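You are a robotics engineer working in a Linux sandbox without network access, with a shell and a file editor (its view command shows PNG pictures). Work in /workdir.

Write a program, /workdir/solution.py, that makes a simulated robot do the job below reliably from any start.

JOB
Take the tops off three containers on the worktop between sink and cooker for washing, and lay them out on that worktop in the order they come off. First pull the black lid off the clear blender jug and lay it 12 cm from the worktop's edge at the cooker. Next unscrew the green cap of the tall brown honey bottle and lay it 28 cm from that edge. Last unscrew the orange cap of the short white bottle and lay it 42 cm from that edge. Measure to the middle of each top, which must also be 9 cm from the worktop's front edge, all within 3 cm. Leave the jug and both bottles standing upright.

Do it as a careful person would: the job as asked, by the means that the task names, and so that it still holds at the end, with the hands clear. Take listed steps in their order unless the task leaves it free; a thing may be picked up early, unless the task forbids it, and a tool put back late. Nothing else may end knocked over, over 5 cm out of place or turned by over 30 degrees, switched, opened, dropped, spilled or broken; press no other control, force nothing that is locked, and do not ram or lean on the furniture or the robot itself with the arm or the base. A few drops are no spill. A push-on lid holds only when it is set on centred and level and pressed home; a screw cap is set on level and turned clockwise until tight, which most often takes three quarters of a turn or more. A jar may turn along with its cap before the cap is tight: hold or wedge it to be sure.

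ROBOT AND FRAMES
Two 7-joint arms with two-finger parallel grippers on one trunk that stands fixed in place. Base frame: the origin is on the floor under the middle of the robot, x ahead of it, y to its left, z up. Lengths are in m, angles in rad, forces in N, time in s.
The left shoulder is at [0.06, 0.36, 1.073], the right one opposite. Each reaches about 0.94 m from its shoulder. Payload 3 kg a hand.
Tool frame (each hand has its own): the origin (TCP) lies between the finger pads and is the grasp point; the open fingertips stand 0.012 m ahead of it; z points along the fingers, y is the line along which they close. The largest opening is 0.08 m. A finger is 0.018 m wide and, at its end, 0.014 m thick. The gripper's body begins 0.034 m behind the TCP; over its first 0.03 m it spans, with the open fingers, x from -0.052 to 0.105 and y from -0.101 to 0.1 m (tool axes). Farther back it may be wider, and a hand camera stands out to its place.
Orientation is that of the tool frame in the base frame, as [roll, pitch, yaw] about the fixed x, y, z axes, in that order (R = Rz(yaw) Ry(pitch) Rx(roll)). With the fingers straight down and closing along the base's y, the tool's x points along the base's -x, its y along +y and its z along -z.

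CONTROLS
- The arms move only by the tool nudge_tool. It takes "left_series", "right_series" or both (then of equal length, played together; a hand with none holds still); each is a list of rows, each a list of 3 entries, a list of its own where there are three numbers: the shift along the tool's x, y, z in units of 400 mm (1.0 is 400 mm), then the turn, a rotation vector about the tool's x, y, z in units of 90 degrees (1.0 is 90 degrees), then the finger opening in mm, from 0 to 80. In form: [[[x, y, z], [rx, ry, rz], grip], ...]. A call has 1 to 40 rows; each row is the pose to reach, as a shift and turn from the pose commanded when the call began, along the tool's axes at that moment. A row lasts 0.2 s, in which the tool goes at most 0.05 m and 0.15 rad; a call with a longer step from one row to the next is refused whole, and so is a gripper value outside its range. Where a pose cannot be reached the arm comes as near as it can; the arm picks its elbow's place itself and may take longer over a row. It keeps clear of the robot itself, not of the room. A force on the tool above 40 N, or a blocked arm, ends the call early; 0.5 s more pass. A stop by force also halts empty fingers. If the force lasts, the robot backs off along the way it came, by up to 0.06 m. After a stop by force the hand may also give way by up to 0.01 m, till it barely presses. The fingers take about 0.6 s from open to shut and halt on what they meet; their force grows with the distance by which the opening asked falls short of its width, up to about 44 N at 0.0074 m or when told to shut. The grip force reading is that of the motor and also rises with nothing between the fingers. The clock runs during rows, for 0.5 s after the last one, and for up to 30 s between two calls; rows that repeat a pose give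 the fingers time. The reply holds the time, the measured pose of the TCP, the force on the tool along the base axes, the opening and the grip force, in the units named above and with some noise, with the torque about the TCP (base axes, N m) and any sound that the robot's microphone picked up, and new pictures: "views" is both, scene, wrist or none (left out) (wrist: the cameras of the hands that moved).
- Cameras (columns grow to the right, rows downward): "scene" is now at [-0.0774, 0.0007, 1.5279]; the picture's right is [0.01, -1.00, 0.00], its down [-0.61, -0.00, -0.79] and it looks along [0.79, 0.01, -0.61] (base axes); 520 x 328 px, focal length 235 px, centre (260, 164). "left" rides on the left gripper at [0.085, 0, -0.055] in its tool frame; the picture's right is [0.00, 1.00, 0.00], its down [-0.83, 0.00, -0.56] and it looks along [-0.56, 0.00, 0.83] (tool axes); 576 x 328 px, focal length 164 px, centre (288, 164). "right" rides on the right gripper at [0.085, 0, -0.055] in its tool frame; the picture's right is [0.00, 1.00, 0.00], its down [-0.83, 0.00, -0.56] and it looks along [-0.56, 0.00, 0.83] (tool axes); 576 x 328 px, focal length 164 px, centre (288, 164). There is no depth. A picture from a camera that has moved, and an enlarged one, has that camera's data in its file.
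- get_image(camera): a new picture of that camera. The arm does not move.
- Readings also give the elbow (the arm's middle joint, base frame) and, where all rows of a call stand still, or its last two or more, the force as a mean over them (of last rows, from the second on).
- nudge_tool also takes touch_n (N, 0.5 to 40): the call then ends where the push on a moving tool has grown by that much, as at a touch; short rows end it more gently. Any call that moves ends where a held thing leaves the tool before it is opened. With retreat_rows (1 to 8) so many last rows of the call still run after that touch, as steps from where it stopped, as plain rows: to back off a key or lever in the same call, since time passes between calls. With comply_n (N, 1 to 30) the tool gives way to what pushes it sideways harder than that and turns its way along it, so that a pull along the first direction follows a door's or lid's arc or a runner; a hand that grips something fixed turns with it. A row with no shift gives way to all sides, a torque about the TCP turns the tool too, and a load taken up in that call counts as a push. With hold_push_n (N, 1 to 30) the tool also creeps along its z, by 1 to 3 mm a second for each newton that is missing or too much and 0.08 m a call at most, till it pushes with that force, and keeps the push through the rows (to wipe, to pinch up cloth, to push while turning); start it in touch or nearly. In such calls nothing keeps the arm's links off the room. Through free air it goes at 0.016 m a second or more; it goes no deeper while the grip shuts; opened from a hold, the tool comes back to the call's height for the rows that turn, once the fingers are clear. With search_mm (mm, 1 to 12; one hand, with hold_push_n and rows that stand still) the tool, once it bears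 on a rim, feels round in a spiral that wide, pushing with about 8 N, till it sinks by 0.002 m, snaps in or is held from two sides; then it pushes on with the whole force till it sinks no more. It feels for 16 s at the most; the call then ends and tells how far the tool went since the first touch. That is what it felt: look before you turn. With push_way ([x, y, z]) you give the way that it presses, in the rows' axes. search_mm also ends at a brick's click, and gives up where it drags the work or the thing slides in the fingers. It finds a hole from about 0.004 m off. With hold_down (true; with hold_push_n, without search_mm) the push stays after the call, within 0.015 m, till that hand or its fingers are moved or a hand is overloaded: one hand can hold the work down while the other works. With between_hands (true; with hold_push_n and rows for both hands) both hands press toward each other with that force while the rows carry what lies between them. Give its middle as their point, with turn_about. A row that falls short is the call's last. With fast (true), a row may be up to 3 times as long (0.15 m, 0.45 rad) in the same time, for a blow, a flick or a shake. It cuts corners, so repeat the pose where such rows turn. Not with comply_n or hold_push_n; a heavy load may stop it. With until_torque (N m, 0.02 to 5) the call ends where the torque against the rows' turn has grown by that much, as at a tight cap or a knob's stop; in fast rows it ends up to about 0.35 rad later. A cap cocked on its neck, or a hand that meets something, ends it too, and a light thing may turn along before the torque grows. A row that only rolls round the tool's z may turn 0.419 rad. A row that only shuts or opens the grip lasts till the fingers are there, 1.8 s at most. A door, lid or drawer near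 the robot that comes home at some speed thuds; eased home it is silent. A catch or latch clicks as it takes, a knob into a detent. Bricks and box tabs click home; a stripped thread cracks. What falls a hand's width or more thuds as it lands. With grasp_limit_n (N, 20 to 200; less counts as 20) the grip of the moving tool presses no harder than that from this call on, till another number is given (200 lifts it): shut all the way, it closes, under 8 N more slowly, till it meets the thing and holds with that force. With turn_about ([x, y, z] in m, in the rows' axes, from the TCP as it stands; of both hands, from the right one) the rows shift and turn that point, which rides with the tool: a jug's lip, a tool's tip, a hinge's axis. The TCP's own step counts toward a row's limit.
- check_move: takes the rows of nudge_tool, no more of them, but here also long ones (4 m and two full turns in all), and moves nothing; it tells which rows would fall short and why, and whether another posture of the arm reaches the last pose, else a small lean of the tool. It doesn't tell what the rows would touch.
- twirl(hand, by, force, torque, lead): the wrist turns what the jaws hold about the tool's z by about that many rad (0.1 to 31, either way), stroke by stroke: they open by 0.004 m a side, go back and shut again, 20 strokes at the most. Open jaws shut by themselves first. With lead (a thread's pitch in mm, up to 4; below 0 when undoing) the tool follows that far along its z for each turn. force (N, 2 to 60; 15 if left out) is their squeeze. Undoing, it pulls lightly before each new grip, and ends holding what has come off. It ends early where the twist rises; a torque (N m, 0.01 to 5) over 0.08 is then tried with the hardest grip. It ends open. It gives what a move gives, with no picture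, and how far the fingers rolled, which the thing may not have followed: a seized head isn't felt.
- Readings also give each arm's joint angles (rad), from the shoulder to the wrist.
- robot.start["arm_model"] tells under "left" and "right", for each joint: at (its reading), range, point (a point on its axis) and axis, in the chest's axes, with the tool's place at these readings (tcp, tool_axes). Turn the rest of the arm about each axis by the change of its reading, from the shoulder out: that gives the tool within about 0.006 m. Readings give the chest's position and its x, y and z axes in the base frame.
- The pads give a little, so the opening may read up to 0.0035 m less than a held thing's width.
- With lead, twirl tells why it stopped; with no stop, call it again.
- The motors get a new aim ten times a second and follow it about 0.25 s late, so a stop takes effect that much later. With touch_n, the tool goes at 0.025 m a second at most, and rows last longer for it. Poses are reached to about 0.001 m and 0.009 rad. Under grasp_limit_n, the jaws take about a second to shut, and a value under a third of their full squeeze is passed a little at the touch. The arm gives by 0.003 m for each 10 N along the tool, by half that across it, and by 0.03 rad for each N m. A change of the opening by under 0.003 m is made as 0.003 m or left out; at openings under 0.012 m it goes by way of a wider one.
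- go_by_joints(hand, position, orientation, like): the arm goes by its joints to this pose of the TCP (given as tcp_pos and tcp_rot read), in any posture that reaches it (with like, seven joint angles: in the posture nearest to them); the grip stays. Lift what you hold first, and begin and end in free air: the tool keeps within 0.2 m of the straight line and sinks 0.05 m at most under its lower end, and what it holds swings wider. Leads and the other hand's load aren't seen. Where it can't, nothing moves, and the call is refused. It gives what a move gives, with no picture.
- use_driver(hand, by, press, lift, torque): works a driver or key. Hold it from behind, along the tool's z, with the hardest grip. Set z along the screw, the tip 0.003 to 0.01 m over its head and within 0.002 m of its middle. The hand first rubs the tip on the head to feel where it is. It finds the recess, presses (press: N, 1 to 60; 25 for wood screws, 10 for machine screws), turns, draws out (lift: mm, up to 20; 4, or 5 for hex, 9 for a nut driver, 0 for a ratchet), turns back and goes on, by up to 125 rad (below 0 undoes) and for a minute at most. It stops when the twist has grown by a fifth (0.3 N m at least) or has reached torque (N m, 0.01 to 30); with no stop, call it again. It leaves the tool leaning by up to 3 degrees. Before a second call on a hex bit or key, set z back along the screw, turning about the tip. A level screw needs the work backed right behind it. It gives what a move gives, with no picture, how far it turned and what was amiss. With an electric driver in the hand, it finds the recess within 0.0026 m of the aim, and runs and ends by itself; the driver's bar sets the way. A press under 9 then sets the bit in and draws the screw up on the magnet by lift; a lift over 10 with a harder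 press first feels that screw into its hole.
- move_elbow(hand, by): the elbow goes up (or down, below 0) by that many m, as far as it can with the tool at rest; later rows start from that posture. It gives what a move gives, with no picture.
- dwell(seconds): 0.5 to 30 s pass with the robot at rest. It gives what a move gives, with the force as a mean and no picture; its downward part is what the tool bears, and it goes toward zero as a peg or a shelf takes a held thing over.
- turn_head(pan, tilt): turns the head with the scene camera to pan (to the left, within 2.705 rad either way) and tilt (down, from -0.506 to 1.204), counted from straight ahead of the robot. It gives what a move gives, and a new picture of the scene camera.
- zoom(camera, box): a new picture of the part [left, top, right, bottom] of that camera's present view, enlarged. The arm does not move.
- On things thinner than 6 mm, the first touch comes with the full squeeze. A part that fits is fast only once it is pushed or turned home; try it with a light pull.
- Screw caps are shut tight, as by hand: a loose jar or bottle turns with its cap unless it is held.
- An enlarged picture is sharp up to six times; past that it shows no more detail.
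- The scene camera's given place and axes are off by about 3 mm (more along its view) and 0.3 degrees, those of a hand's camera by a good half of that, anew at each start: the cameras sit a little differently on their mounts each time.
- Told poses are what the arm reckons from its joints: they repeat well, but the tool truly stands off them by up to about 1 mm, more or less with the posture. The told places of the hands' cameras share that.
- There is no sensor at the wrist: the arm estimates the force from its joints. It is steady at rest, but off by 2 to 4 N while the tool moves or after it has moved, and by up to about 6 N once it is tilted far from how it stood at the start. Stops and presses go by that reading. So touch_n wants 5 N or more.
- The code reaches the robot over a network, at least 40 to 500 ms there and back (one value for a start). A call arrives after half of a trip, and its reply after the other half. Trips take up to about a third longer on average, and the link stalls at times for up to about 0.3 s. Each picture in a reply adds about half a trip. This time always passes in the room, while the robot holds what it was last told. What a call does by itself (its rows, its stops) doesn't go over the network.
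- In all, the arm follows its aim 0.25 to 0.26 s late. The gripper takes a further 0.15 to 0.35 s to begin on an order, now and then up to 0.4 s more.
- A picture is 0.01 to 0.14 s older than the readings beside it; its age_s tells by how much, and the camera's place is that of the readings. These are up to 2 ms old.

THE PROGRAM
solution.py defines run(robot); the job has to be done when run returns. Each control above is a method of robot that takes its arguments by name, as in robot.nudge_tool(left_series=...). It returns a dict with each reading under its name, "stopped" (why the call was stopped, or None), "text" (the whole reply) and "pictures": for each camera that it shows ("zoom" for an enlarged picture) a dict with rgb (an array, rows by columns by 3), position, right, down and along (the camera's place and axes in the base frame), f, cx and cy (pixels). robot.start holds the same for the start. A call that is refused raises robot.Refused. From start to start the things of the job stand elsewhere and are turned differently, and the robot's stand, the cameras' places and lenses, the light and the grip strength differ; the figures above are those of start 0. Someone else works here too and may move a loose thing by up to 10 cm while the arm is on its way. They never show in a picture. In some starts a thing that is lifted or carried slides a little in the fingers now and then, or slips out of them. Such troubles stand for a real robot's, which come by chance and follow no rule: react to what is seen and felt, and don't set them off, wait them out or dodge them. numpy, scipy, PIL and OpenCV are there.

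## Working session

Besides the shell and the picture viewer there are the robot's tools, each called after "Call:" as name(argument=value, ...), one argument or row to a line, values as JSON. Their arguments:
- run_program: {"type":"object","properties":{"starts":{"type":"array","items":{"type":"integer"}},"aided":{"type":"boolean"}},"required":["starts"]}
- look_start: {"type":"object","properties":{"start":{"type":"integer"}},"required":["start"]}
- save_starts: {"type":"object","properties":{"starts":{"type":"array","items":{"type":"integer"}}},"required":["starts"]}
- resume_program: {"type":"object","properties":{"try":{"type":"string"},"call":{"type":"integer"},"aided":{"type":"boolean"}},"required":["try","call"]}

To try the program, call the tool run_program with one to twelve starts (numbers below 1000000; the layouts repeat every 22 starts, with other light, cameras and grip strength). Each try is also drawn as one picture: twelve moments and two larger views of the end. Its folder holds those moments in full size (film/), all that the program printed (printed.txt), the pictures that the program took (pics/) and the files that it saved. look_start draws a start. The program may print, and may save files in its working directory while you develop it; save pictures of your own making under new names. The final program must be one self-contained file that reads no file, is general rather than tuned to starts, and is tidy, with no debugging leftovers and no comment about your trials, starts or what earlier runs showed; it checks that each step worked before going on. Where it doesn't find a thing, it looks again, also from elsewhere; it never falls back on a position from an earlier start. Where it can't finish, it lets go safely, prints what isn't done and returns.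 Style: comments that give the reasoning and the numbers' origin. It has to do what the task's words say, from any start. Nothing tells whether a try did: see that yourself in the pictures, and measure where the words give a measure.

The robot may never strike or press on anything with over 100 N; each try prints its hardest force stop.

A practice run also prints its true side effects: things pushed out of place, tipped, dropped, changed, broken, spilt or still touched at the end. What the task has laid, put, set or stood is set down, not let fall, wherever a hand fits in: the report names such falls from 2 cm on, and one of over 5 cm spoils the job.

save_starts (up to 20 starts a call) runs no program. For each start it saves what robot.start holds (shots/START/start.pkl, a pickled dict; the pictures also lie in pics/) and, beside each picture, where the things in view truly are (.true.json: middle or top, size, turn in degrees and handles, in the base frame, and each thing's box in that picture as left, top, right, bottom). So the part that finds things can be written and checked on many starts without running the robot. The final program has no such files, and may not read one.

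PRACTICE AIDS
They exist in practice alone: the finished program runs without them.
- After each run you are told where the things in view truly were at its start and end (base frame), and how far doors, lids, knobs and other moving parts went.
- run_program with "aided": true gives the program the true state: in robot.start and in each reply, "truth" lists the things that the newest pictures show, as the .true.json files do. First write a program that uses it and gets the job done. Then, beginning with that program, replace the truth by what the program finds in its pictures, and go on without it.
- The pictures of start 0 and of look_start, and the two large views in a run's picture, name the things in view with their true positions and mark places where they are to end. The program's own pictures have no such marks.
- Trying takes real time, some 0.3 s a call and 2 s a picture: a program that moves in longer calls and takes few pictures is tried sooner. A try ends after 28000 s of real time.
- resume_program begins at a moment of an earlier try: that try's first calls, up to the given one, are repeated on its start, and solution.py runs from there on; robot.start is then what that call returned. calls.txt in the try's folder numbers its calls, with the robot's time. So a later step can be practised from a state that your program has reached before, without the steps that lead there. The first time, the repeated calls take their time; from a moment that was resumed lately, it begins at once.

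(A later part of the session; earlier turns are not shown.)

```bash
cd /workdir && ls . dev src runs && cat src/a_head.py src/b_vision.py
```

```text
.:
dev
pics
runs
shots
solution.py
src
start0

dev:
__pycache__
base.py
m0.png
m1.png
m2.png
m3.png
mont.py
p
summ.py
t1.py
t2.py
t3.py
t4.py
t5.py
t6.py
t7.py
tv.py
v.png
view.py

runs:
003_start2
004_start0
005_start2
006_start4
007_start4
008_start0
008_start1
008_start10
008_start11
008_start3
008_start5
008_start7
008_start8

src:
a_head.py
b_vision.py
"""Take the tops off the blender jug and two bottles and lay them out on the worktop.

The lid is lifted off by its knob.  A screw cap needs two hands: the right one holds the bottle
from the side while the left one turns the cap from above.  That is only possible near the
worktop's front, so a bottle is carried there by its cap and afterwards put back, by its neck,
where and as it stood.  Every move is first played through on a model of the arm and the
worktop, every grip is aimed with the hand's camera, and every step is checked.

Lengths are in m, angles in rad and forces in N, in the robot's base frame.
"""
import warnings
from dataclasses import dataclass

import cv2
import numpy as np
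from scipy.spatial.transform import Rotation

DEG = np.pi / 180
UP = np.array([0.0, 0.0, 1.0])

# The job: distances of the tops from the front edge and from the edge at the cooker.
FROM_FRONT = 0.09
FROM_COOKER = {"jug": 0.12, "honey bottle": 0.28, "white bottle": 0.42}

# Sizes of the furniture and the containers, measured from camera pictures.  Round things are
# outlines of (radius, height over the worktop).
WORKTOP_Z = 0.90
SLAB = 0.02                      # thickness of the granite
WORKTOP_LENGTH = 0.68            # from the cooker to the sink
LID_SHAPE = np.array([(0.073, 0.231), (0.073, 0.237)])
CAP_RADIUS, CAP_HEIGHT = 0.018, 0.016


# ------------------------------------------------------------------------------------ seeing

AROUND = np.column_stack([np.cos(np.arange(32) * np.pi / 16), np.sin(np.arange(32) * np.pi / 16)])


def ramp(x, low, high):
    """0 at low, 1 at high, straight between."""
    return np.clip((x - low) / (high - low), 0, 1)


def grid(centre, half, step):
    """Points (N, 2) of a square grid about a centre."""
    axes = [c + np.arange(-h, h + step / 2, step) for c, h in zip(centre, np.broadcast_to(half, 2))]
    return np.stack(np.meshgrid(*axes), -1).reshape(-1, 2)


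class View:
    """A picture with its camera, and how much each pixel looks like the things of the job."""

    def __init__(self, picture, mount_error=(0, 0, 0), whole=None):
        self.axes = np.array([picture["right"], picture["down"], picture["along"]], float)
        self.place = np.asarray(picture["position"], float) + np.asarray(mount_error) @ self.axes
        self.f, self.centre = picture["f"], np.array([picture["cx"], picture["cy"]])
        rgb = picture["rgb"].astype(np.float32)
        self.size = np.array(rgb.shape[1::-1])
        # Granite, tiles and the robot are grey and fill most of any view, so the median pixel
        # gives the colour cast and the brightness.  An enlargement takes them from the whole.
        if whole is None:
            grey = rgb.mean(2)
            lit = (grey > 40) & (grey < 240)
            self.white = np.median(rgb[lit] / grey[lit][:, None], 0) * np.median(grey[lit])
        else:
            self.white = whole.white
        self.rgb = rgb / self.white
        self.marks = {}

    def mark(self, colour):
        """Per pixel, from 0 to 1: is it the black of the lid, or the green or orange of a cap?"""
        if colour not in self.marks:
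            r, g, b = np.moveaxis(self.rgb, 2, 0)
            hue = cv2.cvtColor(self.rgb, cv2.COLOR_RGB2HSV)[..., 0]
            if colour == "black":       # the lid shows 0.05 to 0.45 of the median brightness
                mark = ramp(self.rgb.max(2), 0.8, 0.35)
            elif colour == "green":     # the cap's hue is 138 to 150, the soap's under 128
                mark = ramp(g - r, 0.05, 0.35) * ramp(hue, 126, 136) * ramp(hue, 185, 170)
            else:                       # the cap's hue is 6 to 20, that of wood and cup over 24
                mark = ramp(r - g, 0.1, 0.55) * ramp((hue + 180) % 360 - 180, 26, 21)
            self.marks[colour] = mark.astype(np.float32)
        return self.marks[colour]

    def pixel(self, points):
        seen = (points - self.place) @ self.axes.T
        return self.centre + self.f * seen[..., :2] / np.maximum(seen[..., 2:], 1e-3)

    def read(self, image, pixels):
        """The image's values at these pixels, 0 outside it."""
        flat = (pixels - 0.5).astype(np.float32).reshape(-1, pixels.shape[-2], 2)
        parts = [cv2.remap(image, flat[i:i + 30000], None, cv2.INTER_LINEAR)
                 for i in range(0, len(flat), 30000)]
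        return np.concatenate(parts).reshape(pixels.shape[:-1] + image.shape[2:])

    def outline(self, shape, spots):
        """Pixels (N, 32, 2) round the silhouette of a round thing at each spot, with normals."""
        radius, z = shape[:, 0], WORKTOP_Z + shape[:, 1]
        # In each level direction the silhouette is formed by the circle that seems outermost.
        outward = ((spots - self.place[:2]) @ AROUND.T)[..., None] + radius
        which = (outward / np.maximum(self.place[2] - z, 1e-3)).argmax(2)
        rim = np.dstack([spots[:, None] + radius[which][..., None] * AROUND, z[which]])
        pixels = self.pixel(rim)
        normal = self.pixel(rim + 1e-3 * np.c_[-AROUND[:, 1], AROUND[:, 0], np.zeros(32)]) - pixels
        normal = np.dstack([-normal[..., 1], normal[..., 0]])
        return pixels, normal / (np.linalg.norm(normal, axis=2, keepdims=True) + 1e-9)

    def match(self, colour, shape, spots, slack):
        """For each spot: the share of the outline that has the colour inside and not outside."""
        pixels, normal = self.outline(shape, spots)
        distance = np.linalg.norm(np.c_[spots, np.full(len(spots), WORKTOP_Z + shape[-1, 1])]
                                  - self.place, axis=1)
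        reach = np.maximum(slack * self.f / distance, 1.8)[:, None, None] * normal
        mark = self.mark(colour)
        inside, outside = self.read(mark, pixels - reach), self.read(mark, pixels + reach)
        in_view = ((pixels + reach > 1) & (pixels + reach < self.size - 1)).all(2)
        core = self.read(mark, (pixels + pixels.mean(1, keepdims=True)) / 2).mean(1)
        return (np.maximum(inside - outside, 0) * in_view).mean(1) * ramp(core, 0.2, 0.6)

    def find(self, colour, shape, spots, step):
        """The best place for a round thing among the spots, refined; and how well it fits."""
        score = self.match(colour, shape, spots, step)
        spot = spots[score.argmax()]
        for half, fine in ((2 * step, step / 3), (step, step / 8)):
            spots = grid(spot, half, fine)
            score = self.match(colour, shape, spots, 2 * fine)
            # The top of the peak is flat, so its middle is better than its highest point.
            weight = np.maximum(score - 0.9 * score.max(), 0) + 1e-12
            spot = weight @ spots / weight.sum()
        return spot, float(self.match(colour, shape, spot[None], 0.12 * shape[:, 0].max())[0])

    def mount_error(self):
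        """How far a hand's camera sits off its told place (camera axes), from the open fingers.

        Each dark pad forms a corner against its white finger.  From a camera in its told place
        the two corners, 0.096 apart, are centred, 0.034 down and 0.0826 away.
        """
        shade = cv2.GaussianBlur(np.log(self.rgb.mean(2) + 0.05), (0, 0), 0.7)
        part = np.linspace(0.15, 0.85, 10)[:, None]
        corners = []
        for side in (-1, 1):
            tries = grid(self.centre + self.f / 0.0826 * np.array([side * 0.048, 0.034]), 13, 0.2)
            score = 1.0
            for edge in (np.array([-12.0, -23.0]), np.array([-10.5, 18.0])):    # px from the corner
                across = np.abs(edge[1]) * np.array([side, -edge[0] / edge[1]]) / np.hypot(*edge)
                line = tries[:, None] + part * edge * [side, 1]
                step = self.read(shade, line + 1.2 * across) - self.read(shade, line - 1.2 * across)
                score = score * np.maximum(step.mean(1), 0)
            corners.append(tries[score.argmax()] - self.centre)
        depth = 0.096 * self.f / (corners[1][0] - corners[0][0])
        error = np.array([0, 0.034, 0.0826]) - np.r_[np.mean(corners, 0) * depth / self.f, depth]
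        plausible = abs(corners[0][1] - corners[1][1]) < 2.5 and np.abs(error).max() < 0.01
        return error if plausible else None

    def granite_edge(self, origin, inward, across, length, z, granite):
        """Where the granite begins along `inward`, and how sharply; None if it is out of view.

        Looks at the plane z, at the distances `across` from the origin and over the stretch
        `length` along the edge.  Beyond the edge it is darker (gap, cooker) or coloured (wood).
        """
        a, b = np.meshgrid(across, length)
        along = np.abs(inward[::-1]) * np.where(inward[::-1] * inward < 0, 1, 1)
        along = np.array([-inward[1], inward[0]]) * np.sign(inward[0] - inward[1])
        points = np.dstack([origin + a[..., None] * inward + b[..., None] * along, 0 * a + z])
        rgb = np.median(self.read(self.rgb, self.pixel(points)), 0) / granite
        light = rgb.mean(1)
        likeness = np.minimum(light, 1) - 3 * np.abs(rgb[:, 0] - rgb[:, 2])
        n = round(0.01 / (across[1] - across[0]))
        rise = np.convolve(np.maximum(likeness, 0), np.r_[np.ones(n), -np.ones(n)] / n, "valid")
        return across[n - 1:-n] + (across[1] - across[0]) / 2, rise
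```

```bash
cd /workdir && cat dev/base.py && cat dev/summ.py && python dev/summ.py | head -60; nproc; free -g
```

```text
import numpy as np
from scipy.spatial.transform import Rotation as Rot
def rpy(r): return Rot.from_euler('xyz', r).as_matrix()
def to_rpy(R): return Rot.from_matrix(R).as_euler('xyz')
def rv(v): return Rot.from_rotvec(v).as_matrix()
def logR(R): return Rot.from_matrix(R).as_rotvec()
def proj(p, X):
    d=np.array(X)-p['position']
    z=d@p['along']
    return np.array([p['cx']+p['f']*(d@p['right'])/z, p['cy']+p['f']*(d@p['down'])/z])
def tool(yaw,pitch,cam_up=True):
    """fingers point along azimuth yaw, pitch below horizontal"""
    z=np.array([np.cos(yaw)*np.cos(pitch),np.sin(yaw)*np.cos(pitch),-np.sin(pitch)])
    x=np.array([np.cos(yaw)*np.sin(pitch),np.sin(yaw)*np.sin(pitch),np.cos(pitch)])*(1 if cam_up else -1)
    return np.column_stack([x,np.cross(z,x),z])
class Kin:
    def __init__(s,start,hand):
        m=start['arm_model'][hand]
        A=np.array(start['chest axes']).T; c=np.array(start['chest position'])
        s.q0=np.array(m['at']); s.lim=np.array(m['range'])
        s.P=np.array(m['point'])@A.T+c; s.W=np.array(m['axis'])@A.T; s.W/=np.linalg.norm(s.W,axis=1)[:,None]
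        s.t=A@np.array(m['tcp'])+c; s.R=Rot.from_matrix(A@np.array(m['tool_axes']).T).as_matrix()
    def fk(s,q):
        R=np.eye(3); t=np.zeros(3); P=[];W=[]
        for i in range(7):
            P.append(R@s.P[i]+t); W.append(R@s.W[i])
            Ri=rv(s.W[i]*(q[i]-s.q0[i])); t=t+R@(s.P[i]-Ri@s.P[i]); R=R@Ri
        return R@s.t+t,R@s.R,np.array(P),np.array(W)
    def ik(s,p,R,q,it=100):
        q=np.array(q,float)
        for _ in range(it):
            t,Rq,P,W=s.fk(q)
            e=np.r_[p-t,0.3*logR(R@Rq.T)]
            if np.linalg.norm(e)<1e-4: return q
            J=np.vstack([np.cross(W,t-P).T,0.3*W.T])
            dq=J.T@np.linalg.solve(J@J.T+1e-4*np.eye(6),e)
            q=np.clip(q+dq*min(1,0.4/np.abs(dq).max()),s.lim[:,0]+0.03,s.lim[:,1]-0.03)
        return None
class Bot:
    def __init__(s,robot):
        s.r=robot; s.last=dict(robot.start); s.cmd={}; s.grip={}
        for h in('left','right'):
            s.sync(h); s.grip[h]=min(80,round(s.last[h+'_gripper_width']*1000))
    def pose(s,h): return np.array(s.last[h+'_tcp_pos']),rpy(s.last[h+'_tcp_rot'])
    def sync(s,h): s.cmd[h]=s.pose(h)
    def call(s,name,**k):
        r=getattr(s.r,name)(**k); s.last.update(r); return r
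    def show(s,h,tag=''):
        L=s.last
        print(f"[{tag}] t={L['clock']} {h} p={L[h+'_tcp_pos']} r={L[h+'_tcp_rot']} F={L[h+'_ft_force']} M={L[h+'_moment']} w={L[h+'_gripper_width']} gf={L[h+'_grasp_force']} q={L[h+'_joint angles']} stop={L['stopped']}")
    def move(s,h,p=None,R=None,grip=None,step=0.03,astep=0.12,hold=0,**k):
        p0,R0=s.cmd[h]; p=p0 if p is None else np.array(p,float); R=R0 if R is None else R
        if grip is not None: s.grip[h]=grip
        w=logR(R0.T@R); n=max(1,int(np.ceil(max(np.linalg.norm(p-p0)/step,np.linalg.norm(w)/astep))))
        P=[(p0+(p-p0)*i/n,R0@rv(w*i/n)) for i in range(1,n+1)]+[(p,R)]*hold
        while P:
            c,P=P[:40],P[40:]; p0,R0=s.cmd[h]
            rows=[[(R0.T@(a-p0)/0.4).tolist(),(logR(R0.T@b)/(np.pi/2)).tolist(),s.grip[h]] for a,b in c]
            r=s.call('nudge_tool',**{h+'_series':rows},**k)
            s.cmd[h]=c[-1]
            if r['stopped']: s.sync(h); break
        return r
    def joints(s,h,p,R,like=None):
        k={} if like is None else {'like':[float(x) for x in like]}
        r=s.call('go_by_joints',hand=h,position=[float(x) for x in p],orientation=to_rpy(R).tolist(),**k); s.sync(h); return r
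    def zoom(s,X,half,cam='scene'):
        p=s.call('get_image',camera=cam)['pictures'][cam] if cam not in s.last.get('pictures',{}) else s.last['pictures'][cam]
        u,v=proj(p,X); H,W=p['rgb'].shape[:2]
        w=half*p['f']/((np.array(X)-p['position'])@p['along'])
        return s.r.zoom(camera=cam,box=[max(0,u-w*W/H),max(0,v-w),min(W,u+w*W/H),min(H,v+w)])['pictures']['zoom']
def extra(r):
    return [l for l in r['text'].split('\n') if not l.startswith(('left_','right_','chest','head','clock'))]
import builtins
_log=open('log.txt','a') if __name__!='__main__' and '/runs/' in __import__('os').getcwd() else None
def log(*a):
    builtins.print(*a,file=_log); _log.flush()
def tr(r,*names):
    for t in r.get('truth',[]):
        if any(n in t['name'] for n in names) and 'centre' in t: log('    ',t['name'],t['centre'],t['yaw'],t['tilt'])
def _show(s,h,tag=''):
    L=s.last; f=lambda v,n:' '.join(f'%.{n}f'%x for x in v)
    log(f"[{tag}] {h[0]} t={L['clock']} p={f(L[h+'_tcp_pos'],4)} r={f(L[h+'_tcp_rot'],2)} F={f(L[h+'_ft_force'],1)} M={f(L[h+'_moment'],2)} w={L[h+'_gripper_width']} g={L[h+'_grasp_force']} q={f(L[h+'_joint angles'],2)} {L['stopped'] or ''}", *[e for e in extra(L) if 'joints allow' not in e], *[l for l in L['text'].split('\n') if l.startswith(('left_','right_')) and l.split(':')[0].split('_',1)[1] not in ('tcp_pos','tcp_rot','ft_force','moment','gripper_width','grasp_force','joint angles','elbow')])
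Bot.show=_show
import pickle, json, numpy as np, glob
for s in range(26):
    d=pickle.load(open(f'shots/{s}/start.pkl','rb'))
    T={}
    for c in ['scene','left','right']:
        for t in json.load(open(f'shots/{s}/pics/000_{c}.true.json'))['things']:
            T[t['name']]=t
    print('---',s,'L',d['left_tcp_pos'],'R',d['right_tcp_pos'],d['head pan, tilt'], d['chest position'], round(d['pictures']['scene']['f']), round(d['pictures']['left']['f']))
    for n,t in T.items():
        print('   ',n,t.get('centre',t.get('top')),t['size'],t['yaw'],t.get('foot_top_z',''),t.get('handles',''))
--- 0 L [0.4738, 0.2851, 1.3326] R [0.5142, -0.1313, 1.3149] [0.009, 0.656] [0.0001, 0.0, 1.073] 235 164
    blender lid [0.9, -0.024, 1.14] [0.148, 0.148, 0.037] -105.0 [1.121, 1.158] [[0.9, -0.024, 1.151]]
    sink worktop [0.83, 0.07, 0.9] [0.64, 0.36] -90.0  
    honey bottle [0.699, 0.356, 1.006] [0.066, 0.066, 0.213] 164.0 [0.9, 1.113] 
    honey bottle cap [0.699, 0.356, 1.108] [0.036, 0.036, 0.016] 164.0 [1.1, 1.116] 
    sweetener bottle [0.827, 0.277, 0.958] [0.052, 0.052, 0.116] 19.0 [0.9, 1.016] 
    sweetener bottle cap [0.827, 0.277, 1.011] [0.036, 0.036, 0.016] 19.0 [1.003, 1.019] 
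--- 1 L [0.4358, 0.2149, 1.3413] R [0.5568, -0.2003, 1.2969] [0.157, 0.62] [-0.0, 0.0001, 1.0729] 220 164
    blender lid [0.85, -0.205, 1.14] [0.148, 0.148, 0.037] -105.0 [1.121, 1.158] [[0.85, -0.205, 1.151]]
    sink worktop [0.78, -0.03, 0.9] [0.64, 0.36] -90.0  
    honey bottle [0.881, 0.181, 1.006] [0.066, 0.066, 0.213] 95.0 [0.9, 1.113] 
    honey bottle cap [0.881, 0.181, 1.108] [0.036, 0.036, 0.016] 95.0 [1.1, 1.116] 
    sweetener bottle [0.703, 0.123, 0.958] [0.052, 0.052, 0.116] -110.0 [0.9, 1.016] 
    sweetener bottle cap [0.703, 0.123, 1.011] [0.036, 0.036, 0.016] -110.0 [1.003, 1.019] 
    blender jug [0.85, -0.232, 1.015] [0.196, 0.138, 0.23] -90.0 [0.9, 1.13] [[0.85, -0.316, 1.035]]
--- 2 L [0.5707, 0.3485, 1.3484] R [0.5534, -0.1797, 1.2813] [-0.086, 0.489] [0.0001, -0.0, 1.0729] 252 164
    blender lid [0.8, -0.052, 1.14] [0.148, 0.148, 0.037] -105.0 [1.121, 1.158] [[0.8, -0.052, 1.151]]
    sink worktop [0.73, 0.07, 0.9] [0.64, 0.36] -90.0  
    honey bottle [0.768, 0.111, 1.006] [0.066, 0.066, 0.213] -94.0 [0.9, 1.113] 
    honey bottle cap [0.768, 0.111, 1.108] [0.036, 0.036, 0.016] -94.0 [1.1, 1.116] 
    sweetener bottle [0.878, 0.308, 0.958] [0.052, 0.052, 0.116] 35.0 [0.9, 1.016] 
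    sweetener bottle cap [0.878, 0.308, 1.011] [0.036, 0.036, 0.016] 35.0 [1.003, 1.019] 
    blender jug [0.8, -0.079, 1.015] [0.196, 0.138, 0.23] -90.0 [0.9, 1.13] [[0.8, -0.163, 1.035]]
--- 3 L [0.4436, 0.2595, 1.2844] R [0.4898, -0.1808, 1.3393] [-0.068, 0.524] [-0.0, 0.0001, 1.0731] 234 164
    blender lid [0.8, -0.132, 1.14] [0.148, 0.148, 0.037] -105.0 [1.121, 1.158] [[0.8, -0.132, 1.151]]
    sink worktop [0.73, 0.02, 0.9] [0.64, 0.36] -90.0  
    honey bottle [0.599, 0.264, 1.006] [0.066, 0.066, 0.213] -126.0 [0.9, 1.113] 
    honey bottle cap [0.599, 0.264, 1.108] [0.036, 0.036, 0.016] -126.0 [1.1, 1.116] 
    sweetener bottle [0.845, 0.103, 0.958] [0.052, 0.052, 0.116] 179.0 [0.9, 1.016] 
    sweetener bottle cap [0.845, 0.103, 1.011] [0.036, 0.036, 0.016] 179.0 [1.003, 1.019] 
--- 4 L [0.5776, 0.2626, 1.3297] R [0.5609, -0.2033, 1.3159] [-0.03, 0.559] [-0.0, 0.0, 1.0731] 220 164
    blender lid [0.85, -0.142, 1.14] [0.148, 0.148, 0.037] -105.0 [1.121, 1.158] [[0.85, -0.142, 1.151]]
    sink worktop [0.78, 0.02, 0.9] [0.64, 0.36] -90.0  
    honey bottle [0.873, 0.166, 1.006] [0.066, 0.066, 0.213] -70.0 [0.9, 1.113] 
    honey bottle cap [0.873, 0.166, 1.108] [0.036, 0.036, 0.016] -69.0 [1.1, 1.116] 
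    sweetener bottle [0.87, 0.274, 0.958] [0.052, 0.052, 0.116] 19.0 [0.9, 1.016] 
    sweetener bottle cap [0.87, 0.274, 1.011] [0.036, 0.036, 0.016] 19.0 [1.003, 1.019] 
    blender jug [0.85, -0.169, 1.015] [0.196, 0.138, 0.23] -90.0 [0.9, 1.13] [[0.85, -0.253, 1.035]]
--- 5 L [0.4885, 0.1654, 1.3763] R [0.5873, -0.3223, 1.3214] [-0.129, 0.436] [-0.0, 0.0, 1.0731] 211 164
    blender lid [0.9, -0.21, 1.14] [0.148, 0.148, 0.037] -105.0 [1.121, 1.158] [[0.9, -0.21, 1.151]]
    sink worktop [0.83, -0.03, 0.9] [0.64, 0.36] -90.0  
    honey bottle [0.803, -0.078, 1.006] [0.066, 0.066, 0.213] -110.0 [0.9, 1.113] 
    honey bottle cap [0.803, -0.078, 1.108] [0.036, 0.036, 0.016] -110.0 [1.1, 1.116] 
    sweetener bottle [0.755, 0.094, 0.958] [0.052, 0.052, 0.116] 3.0 [0.9, 1.016] 
    sweetener bottle cap [0.755, 0.094, 1.011] [0.036, 0.036, 0.016] 3.0 [1.003, 1.019] 
--- 6 L [0.5303, 0.2927, 1.3116] R [0.5148, -0.0886, 1.3009] [0.278, 0.719] [0.0, 0.0, 1.073] 197 164
    blender lid [0.85, -0.107, 1.14] [0.148, 0.148, 0.037] -105.0 [1.121, 1.158] [[0.85, -0.107, 1.151]]
    sink worktop [0.78, 0.07, 0.9] [0.64, 0.36] -90.0  
    honey bottle [0.913, 0.152, 1.006] [0.066, 0.066, 0.213] 129.0 [0.9, 1.113] 
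    honey bottle cap [0.913, 0.152, 1.108] [0.036, 0.036, 0.016] 130.0 [1.1, 1.116] 
    sweetener bottle [0.755, 0.245, 0.958] [0.052, 0.052, 0.116] -77.0 [0.9, 1.016] 
    sweetener bottle cap [0.755, 0.245, 1.011] [0.036, 0.036, 0.016] -77.0 [1.003, 1.019] 
--- 7 L [0.4952, 0.2894, 1.3789] R [0.469, -0.1262, 1.3552] [0.129, 0.422] [-0.0002, -0.0001, 1.073] 199 164
    blender lid [0.9, -0.101, 1.14] [0.148, 0.148, 0.037] -105.0 [1.121, 1.158] [[0.9, -0.101, 1.151]]
    sink worktop [0.83, 0.02, 0.9] [0.64, 0.36] -90.0  
    honey bottle [0.782, 0.166, 1.006] [0.066, 0.066, 0.213] 45.0 [0.9, 1.113] 
    honey bottle cap [0.782, 0.166, 1.108] [0.036, 0.036, 0.016] 45.0 [1.1, 1.116] 
    sweetener bottle [0.825, 0.302, 0.958] [0.052, 0.052, 0.116] -60.0 [0.9, 1.016] 
    sweetener bottle cap [0.825, 0.302, 1.011] [0.036, 0.036, 0.016] -60.0 [1.003, 1.019] 
--- 8 L [0.5827, 0.2486, 1.3275] R [0.4627, -0.145, 1.3659] [0.134, 0.574] [-0.0, -0.0001, 1.0729] 226 164
2
               total        used        free      shared  buff/cache   available
Mem:               3           0           3           0           0           3
Swap:              0           0           0Traceback (most recent call last):
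  File "/workdir/dev/summ.py", line 10, in <module>
    print('   ',n,t.get('centre',t.get('top')),t['size'],t['yaw'],t.get('foot_top_z',''),t.get('handles',''))
    ~~~~~^^^^^^^^^^^^^^^^^^^^^^^^^^^^^^^^^^^^^^^^^^^^^^^^^^^^^^^^^^^^^^^^^^^^^^^^^^^^^^^^^^^^^^^^^^^^^^^^^^^^
BrokenPipeError: [Errno 32] Broken pipe
```

```bash
cd /workdir && cat dev/tv.py dev/t7.py dev/view.py; cat runs/007_start4/log.txt | cut -c1-260 | head -90
```

```text
import sys,pickle,glob,time
exec(open('/workdir/src/a_head.py').read()+open('/workdir/src/b_vision.py').read())
np.set_printoptions(precision=1,suppress=True,linewidth=220)
SH={'blender lid':('black',LID_SHAPE,0.008),'honey bottle cap':('green',np.array([(0.018,0.197),(0.018,0.2155)]),0.004),'sweetener bottle cap':('orange',np.array([(0.018,0.099),(0.018,0.1185)]),0.004)}
res={}
for f in sorted(glob.glob('runs/008_*/data.pkl')):
    d=pickle.load(open(f,'rb')); T=d['lid2']['truth']; top=T['sink worktop']['top']; fx,ey=top[0]-0.21,top[1]-0.36
    for k,p in d.items():
        v=View(p,View(d['scene']) if k=='scenez' else None)
        for n,(c,sh,st) in SH.items():
            t=time.time(); xy,sc=v.find(c,sh,grid((fx+0.23,ey+0.34),(0.23,0.36),st),st)
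            e=(xy-T[n]['centre'][:2])*1000
            res.setdefault((n[:5],k),[]).append(f"{e[0]:.0f},{e[1]:.0f}/{sc*100:.0f}")
print(time.time()-t)
for k in sorted(res): print(k[0],k[1].ljust(6),' '.join(x.rjust(13) for x in res[k]))
import sys,pickle,glob,time
exec(open('/workdir/src/a_head.py').read()+open('/workdir/src/b_vision.py').read())
np.set_printoptions(precision=1,suppress=True,linewidth=220)
SH={'blender lid':('black',LID_SHAPE,0.008),'honey bottle cap':('green',np.array([(0.018,0.197),(0.018,0.2155)]),0.004),'sweetener bottle cap':('orange',np.array([(0.018,0.099),(0.018,0.1185)]),0.004)}
res={}
for s in (0,1,3,5,7,8,10,11):
    st=pickle.load(open(f'shots/{s}/start.pkl','rb'));d=pickle.load(open(f'runs/008_start{s}/data.pkl','rb')); T=d['lid2']['truth']; top=T['sink worktop']['top']; fx,ey=top[0]-0.21,top[1]-0.36
    me={h:View(st['pictures'][h]).mount_error() for h in ('left','right')}
    for k,p in d.items():
        if k[:5]=='scene': continue
        v=View(p,me['right' if k[:3]=='lid' else 'left'])
        for n,(c,sh,stp) in SH.items():
            if (n[:5],k) in (('blend','honey'),('blend','sweet')): continue
            xy,sc=v.find(c,sh,grid(T[n]['centre'][:2],0.05,stp),stp)
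            e=(xy-T[n]['centre'][:2])*1000
            res.setdefault((n[:5],k),[]).append(f"{e[0]:.1f},{e[1]:.1f}/{sc*100:.0f}")
    for k in ('scenez','over1'):
        v=View(d[k],(0,0,0) if k=='scenez' else me['left'],View(d['scene']) if k=='scenez' else None)
        g=grid((fx+0.07,ey+0.2),(0.04,0.15),0.004); gran=np.median(v.read(v.rgb,v.pixel(np.c_[g,0*g[:,0]+0.9])[None])[0],0)
        a,r=v.granite_edge(np.array([fx,ey]),np.array([1.,0]),np.arange(-0.04,0.04,0.001),np.arange(0.05,0.45,0.003),0.88,gran)
        b,q=v.granite_edge(np.array([fx,ey]),np.array([0,1.]),np.arange(-0.04,0.04,0.001),np.arange(0.02,0.2,0.002),0.9,gran)
        res.setdefault(('edge ',k),[]).append(f"{a[r.argmax()]*1000:.0f},{b[q.argmax()]*1000:.0f}/{r.max()*100:.0f},{q.max()*100:.0f}")
for k in sorted(res): print(k[0],k[1].ljust(6),' '.join(x.rjust(14) for x in res[k]))
import cv2,sys,numpy as np,os
# usage: view.py cols width files...
cols=int(sys.argv[1]); W=int(sys.argv[2]); ims=[]
if os.path.exists('/workdir/dev/v.png'): os.remove('/workdir/dev/v.png')
for f in sys.argv[3:]:
    im=cv2.imread(f); im=cv2.resize(im,(W,int(W*im.shape[0]/im.shape[1])),interpolation=cv2.INTER_AREA if W<im.shape[1] else cv2.INTER_CUBIC)
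    cv2.putText(im,os.path.basename(f)[:-4],(3,14),0,0.5,(0,0,255),1); ims.append(im)
H=max(i.shape[0] for i in ims)
ims=[np.pad(i,((0,H-i.shape[0]),(0,0),(0,0))) for i in ims]
while len(ims)%cols: ims.append(np.zeros_like(ims[0]))
cv2.imwrite('/workdir/dev/v.png',np.vstack([np.hstack(ims[i:i+cols]) for i in range(0,len(ims),cols)]))
[start] l t=5.2 p=0.6199 0.2598 1.2803 r=-3.14 -0.61 -0.18 F=0.1 -0.4 -1.3 M=0.05 -0.11 0.03 w=0.0799 g=0.1 q=0.25 -0.30 -0.07 2.09 -0.04 0.74 -3.12 
[pre] l t=8.3 p=0.7902 0.3388 1.1375 r=3.14 -0.69 -0.70 F=-0.4 1.9 -1.0 M=-0.24 -0.05 -0.15 w=0.0799 g=0.1 q=2.06 -0.75 -1.83 1.70 -0.42 0.66 -3.65 
[pre] l t=9.7 p=0.8399 0.2991 1.0601 r=3.14 -0.69 -0.70 F=0.1 0.9 -1.1 M=-0.11 0.02 -0.16 w=0.0799 g=0.1 q=2.28 -0.99 -1.92 1.54 -0.72 0.63 -3.50 
[at] l t=11.0 p=0.8691 0.2743 1.0137 r=3.14 -0.69 -0.70 F=1.5 1.2 -2.6 M=-0.23 -0.08 -0.18 w=0.0799 g=0.0 q=2.41 -1.12 -1.97 1.40 -0.82 0.62 -3.47 
[shut] l t=13.0 p=0.8690 0.2744 1.0135 r=3.14 -0.69 -0.70 F=1.5 1.3 -2.6 M=-0.23 -0.08 -0.18 w=0.0349 g=38.8 q=2.41 -1.12 -1.97 1.40 -0.82 0.62 -3.47  left_mean force: [1.37, 1.26, -2.57] right_mean force: [-0.25, -1.59, 0.69]
[lift] l t=14.8 p=0.8691 0.2743 1.0264 r=3.14 -0.69 -0.70 F=-0.7 0.2 -3.3 M=-0.20 -0.21 -0.07 w=0.0349 g=38.7 q=2.41 -1.11 -1.95 1.40 -0.81 0.64 -3.47  left_mean force: [-0.77, 0.06, -3.06] right_mean force: [-0.26, -1.59, 0.73]
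[carried] l t=17.1 p=0.7189 0.2708 1.0259 r=3.14 -0.69 -0.69 F=2.6 0.7 -2.3 M=-0.30 0.19 -0.06 w=0.0349 g=39.7 q=1.98 -0.85 -1.81 2.06 -0.90 0.39 -3.24 
[carried] l t=19.8 p=0.6592 0.1397 1.0266 r=3.14 -0.69 -0.70 F=-0.3 1.3 -1.9 M=-0.04 -0.01 -0.11 w=0.0349 g=39.5 q=2.18 -0.59 -1.88 2.19 -0.94 0.21 -2.90  left_mean force: [-0.25, 1.39, -2.09] right_mean force: [0.45, -0.55, 0.5]
[down] l t=21.8 p=0.6594 0.1400 1.0150 r=3.14 -0.69 -0.69 F=-1.1 1.5 -1.7 M=-0.15 -0.03 0.06 w=0.0349 g=39.0 q=2.22 -0.59 -1.93 2.19 -0.96 0.18 -2.88  left_mean force: [-1.14, 1.49, -1.55] right_mean force: [0.44, -0.56, 0.59]
[up] l t=24.1 p=0.6592 0.1402 1.0749 r=3.14 -0.69 -0.70 F=1.4 -1.5 -0.9 M=0.20 -0.01 0.08 w=0.0699 g=0.0 q=2.05 -0.61 -1.69 2.17 -0.87 0.34 -2.96 
     sweetener bottle [0.661, 0.14, 0.958] 19.0 0
     sweetener bottle cap [0.661, 0.14, 1.011] 19.0 0
[over] l t=26.7 p=0.6595 0.1400 1.0739 r=-3.14 0.01 0.18 F=-0.5 0.8 -0.3 M=-0.05 0.03 -0.06 w=0.0699 g=0.0 q=2.56 -0.55 -1.99 1.67 -0.52 1.28 -2.29 
[start] r t=30.4 p=0.4859 0.1098 1.0063 r=-0.65 -1.57 -2.31 F=2.5 -3.0 -2.9 M=0.38 -0.70 0.71 w=0.0799 g=0.0 q=1.15 0.29 -0.11 2.25 -2.17 1.17 -0.47 
[pre] r t=31.7 p=0.5758 0.1246 0.9577 r=-0.74 -1.57 -2.23 F=0.9 -2.8 -2.6 M=0.21 -0.63 0.64 w=0.0799 g=0.2 q=1.05 0.54 -0.15 1.99 -2.27 1.09 -0.40 
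[at] r t=33.5 p=0.6553 0.1376 0.9565 r=2.24 -1.57 1.07 F=1.8 -2.0 -1.4 M=0.16 -0.46 0.43 w=0.0799 g=0.1 q=0.95 0.69 -0.17 1.72 -2.31 0.95 -0.43 
[shut] r t=35.2 p=0.6551 0.1376 0.9576 r=2.45 -1.57 0.86 F=1.2 -1.6 -1.8 M=0.26 -0.46 0.38 w=0.0503 g=39.3 q=0.95 0.69 -0.17 1.72 -2.31 0.95 -0.43  left_mean force: [-0.62, 0.61, 1.38] right_mean force: [1.26, -1.59, -1.75]
[at] l t=36.9 p=0.6591 0.1401 1.0171 r=-3.14 0.00 0.18 F=0.8 0.5 0.0 M=-0.09 0.14 0.10 w=0.0498 g=0.0 q=2.57 -0.59 -2.04 1.75 -0.58 1.17 -2.26 
     sweetener bottle [0.661, 0.138, 0.958] 19.0 0
     sweetener bottle cap [0.661, 0.138, 1.012] 19.0 0
[turn] l t=38.3 p=0.6590 0.1398 1.0176 r=-3.14 0.01 0.62 F=0.3 0.1 -0.3 M=0.00 0.18 0.05 w=0.0498 g=0.2 q=2.62 -0.55 -2.11 1.75 -0.51 1.14 -1.85 
[] r t=38.3 p=0.6551 0.1375 0.9576 r=2.41 -1.57 0.91 F=1.5 -1.7 -1.9 M=0.25 -0.42 0.38 w=0.0503 g=38.9 q=0.95 0.69 -0.17 1.72 -2.31 0.95 -0.43 
[turn] l t=40.7 p=0.6589 0.1395 1.0178 r=-3.14 0.01 -0.26 F=0.7 1.4 -2.1 M=-0.04 0.14 0.06 w=0.0498 g=0.1 q=2.53 -0.67 -1.96 1.74 -0.66 1.21 -2.65 
[] r t=40.7 p=0.6550 0.1375 0.9576 r=-0.84 -1.57 -2.13 F=1.3 -1.8 -2.0 M=0.25 -0.41 0.39 w=0.0503 g=38.7 q=0.95 0.69 -0.17 1.72 -2.31 0.95 -0.43 
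[twirl] l t=55.8 p=0.6593 0.1376 1.0185 r=-3.14 0.01 0.61 F=0.0 0.4 -1.0 M=-0.08 0.09 -0.01 w=0.0538 g=0.0 q=2.48 -0.79 -1.84 1.72 -0.79 1.28 -1.71  fingers rolled: -0.873 strokes: 2 left_mean force: [-0.01, 0.53, -0.89] right_mean force: [2.14, -2.75, -1.8]
[twirl] l t=63.0 p=0.6600 0.1385 1.0195 r=3.14 -0.00 0.61 F=-0.7 0.5 0.3 M=0.01 -0.11 -0.04 w=0.0538 g=0.1 q=2.45 -0.84 -1.78 1.72 -0.85 1.31 -1.68  fingers rolled: -0.873 strokes: 1 left_mean force: [-0.32, 0.41, 0.29] right_mean force: [1.78, -3.42, -3.29]
[twirl] l t=70.4 p=0.6603 0.1386 1.0194 r=3.14 0.00 0.61 F=1.4 -0.5 -1.2 M=0.23 0.08 -0.05 w=0.0538 g=0.1 q=2.45 -0.86 -1.77 1.71 -0.87 1.33 -1.67  fingers rolled: -0.873 strokes: 1 left_mean force: [1.54, -0.71, -0.91] right_mean force: [0.76, -2.38, -2.24]
[twirl] l t=77.6 p=0.6601 0.1379 1.0195 r=-3.14 -0.01 0.61 F=-0.4 0.0 -1.3 M=0.02 -0.20 0.08 w=0.0536 g=0.1 q=2.45 -0.86 -1.77 1.71 -0.88 1.33 -1.67  fingers rolled: -0.873 strokes: 1 left_mean force: [-0.44, 0.66, -0.84] right_mean force: [1.94, -2.82, -2.26]
[twirl] l t=85.0 p=0.6604 0.1381 1.0206 r=3.14 0.00 0.61 F=-0.6 -0.5 0.0 M=0.09 0.02 0.07 w=0.0536 g=0.0 q=2.45 -0.87 -1.76 1.71 -0.88 1.33 -1.67  fingers rolled: -0.873 strokes: 1 left_mean force: [0.15, -1.18, 0.11] right_mean force: [0.56, -3.07, -1.35]
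[twirl] l t=92.2 p=0.6598 0.1388 1.0205 r=-3.14 -0.00 0.61 F=0.3 -1.7 0.0 M=0.22 -0.07 -0.01 w=0.0535 g=0.1 q=2.45 -0.87 -1.76 1.72 -0.88 1.33 -1.67  fingers rolled: -0.873 strokes: 1 left_mean force: [0.21, -1.81, -0.05] right_mean force: [0.81, -1.82, -1.99]
[twirl] l t=99.4 p=0.6602 0.1393 1.0213 r=3.14 0.00 0.61 F=1.0 1.0 0.4 M=-0.12 0.07 0.05 w=0.0535 g=0.1 q=2.44 -0.87 -1.75 1.71 -0.88 1.34 -1.67  fingers rolled: -0.873 strokes: 1 left_mean force: [0.99, 0.63, 0.22] right_mean force: [-0.2, -1.1, -1.87]
[twirl] l t=106.6 p=0.6601 0.1394 1.0213 r=3.14 0.00 0.61 F=-0.6 -1.6 -1.4 M=0.18 -0.17 -0.02 w=0.0535 g=0.0 q=2.44 -0.87 -1.75 1.71 -0.88 1.34 -1.67  fingers rolled: -0.873 strokes: 1 left_mean force: [-0.47, -2.09, -0.98] right_mean force: [0.53, -2.06, -1.2
[twirl] l t=113.8 p=0.6602 0.1393 1.0214 r=3.14 -0.00 0.61 F=1.0 1.1 -1.4 M=-0.18 0.15 0.06 w=0.0533 g=0.1 q=2.44 -0.87 -1.75 1.72 -0.89 1.34 -1.67  fingers rolled: -0.873 strokes: 1 left_mean force: [1.09, 0.24, -1.27] right_mean force: [1.0, -1.64, -2.23]
[twirl] l t=121.0 p=0.6604 0.1392 1.0225 r=3.14 0.00 0.60 F=0.0 0.5 -0.5 M=-0.06 -0.02 -0.03 w=0.0535 g=0.1 q=2.44 -0.87 -1.75 1.71 -0.88 1.35 -1.67  fingers rolled: -0.873 strokes: 1 left_mean force: [0.0, 0.12, -0.29] right_mean force: [1.93, -1.51, -2.01]
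[twirl] l t=128.3 p=0.6599 0.1392 1.0224 r=3.14 -0.00 0.61 F=1.0 0.8 2.3 M=-0.02 0.09 0.04 w=0.0538 g=0.0 q=2.44 -0.87 -1.75 1.71 -0.89 1.34 -1.66  fingers rolled: -0.873 strokes: 1 left_mean force: [1.12, 0.25, 2.4] right_mean force: [1.44, -1.49, -1.67]
[twirl] l t=135.5 p=0.6603 0.1387 1.0226 r=-3.14 0.00 0.61 F=-0.8 0.1 -2.0 M=-0.12 -0.05 0.10 w=0.0538 g=0.1 q=2.45 -0.88 -1.75 1.70 -0.89 1.35 -1.67  fingers rolled: -0.873 strokes: 1 left_mean force: [-0.86, -0.38, -2.07] right_mean force: [0.58, -1.1, -1.09
[lifted] l t=137.0 p=0.6601 0.1402 1.0687 r=-3.14 0.00 0.61 F=0.8 0.3 -0.7 M=0.04 0.07 0.08 w=0.0343 g=38.7 q=2.44 -0.84 -1.70 1.65 -0.84 1.43 -1.70 
     sweetener bottle [0.661, 0.138, 0.958] 21.0 1
     sweetener bottle cap [0.661, 0.141, 1.054] -100.0 2
[low] l t=140.4 p=0.6604 0.2998 0.9309 r=-3.14 0.00 0.61 F=-0.3 0.0 -1.9 M=0.07 -0.04 0.00 w=0.0343 g=38.7 q=2.11 -0.95 -1.80 1.93 -1.02 1.19 -1.82 
[touch] l t=141.6 p=0.6601 0.3004 0.9233 r=-3.14 0.00 0.61 F=0.3 0.4 1.1 M=0.03 -0.05 0.09 w=0.0343 g=38.1 q=2.12 -0.95 -1.81 1.93 -1.03 1.18 -1.82 stopped in row 1 (left hand): the force on the tool changed by as much as was asked; the commanded pose now lies
     sweetener bottle [0.661, 0.138, 0.958] 21.0 1
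     sweetener bottle cap [0.661, 0.301, 0.908] -100.0 0
[pre] r t=147.1 p=0.5766 0.1239 0.9579 r=-0.76 -1.57 -2.20 F=1.1 -1.7 -4.6 M=0.26 -0.77 0.51 w=0.0799 g=0.1 q=1.04 0.54 -0.14 1.99 -2.27 1.09 -0.40 
[pre] r t=148.6 p=0.4587 0.1040 0.9571 r=-0.70 -1.57 -2.26 F=2.3 -3.5 -1.9 M=0.13 -0.54 0.78 w=0.0799 g=0.0 q=1.16 0.36 -0.06 2.29 -2.15 1.27 -0.39 
[pre] l t=151.7 p=0.6305 0.1640 1.0579 r=-3.13 -0.70 -0.71 F=1.2 1.6 -1.2 M=-0.13 0.09 -0.07 w=0.0703 g=0.0 q=1.92 -1.12 -1.49 2.24 -1.47 0.70 -2.68 
[at] l t=153.1 p=0.6595 0.1388 1.0124 r=-3.13 -0.70 -0.70 F=0.6 1.7 -0.1 M=-0.08 0.08 -0.08 w=0.0703 g=0.1 q=2.08 -1.13 -1.64 2.13 -1.57 0.64 -2.62 
[shut] l t=154.5 p=0.6600 0.1395 1.0146 r=-3.13 -0.70 -0.70 F=2.1 0.4 3.9 M=-0.12 0.03 -0.01 w=0.0298 g=38.7 q=2.08 -1.13 -1.64 2.13 -1.56 0.64 -2.63  left_mean force: [0.75, 0.76, 2.06] right_mean force: [2.79, -3.13, -2.76]
[lift] l t=156.2 p=0.6600 0.1398 1.0247 r=-3.13 -0.70 -0.70 F=0.2 0.7 -2.9 M=-0.01 -0.16 -0.07 w=0.0298 g=38.9 q=2.07 -1.12 -1.62 2.13 -1.54 0.65 -2.64  left_mean force: [0.33, 1.12, -2.98] right_mean force: [2.78, -3.15, -2.77]
     sweetener bottle [0.659, 0.141, 0.968] 20.0 0
     sweetener bottle cap [0.661, 0.301, 0.908] -100.0 0
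```

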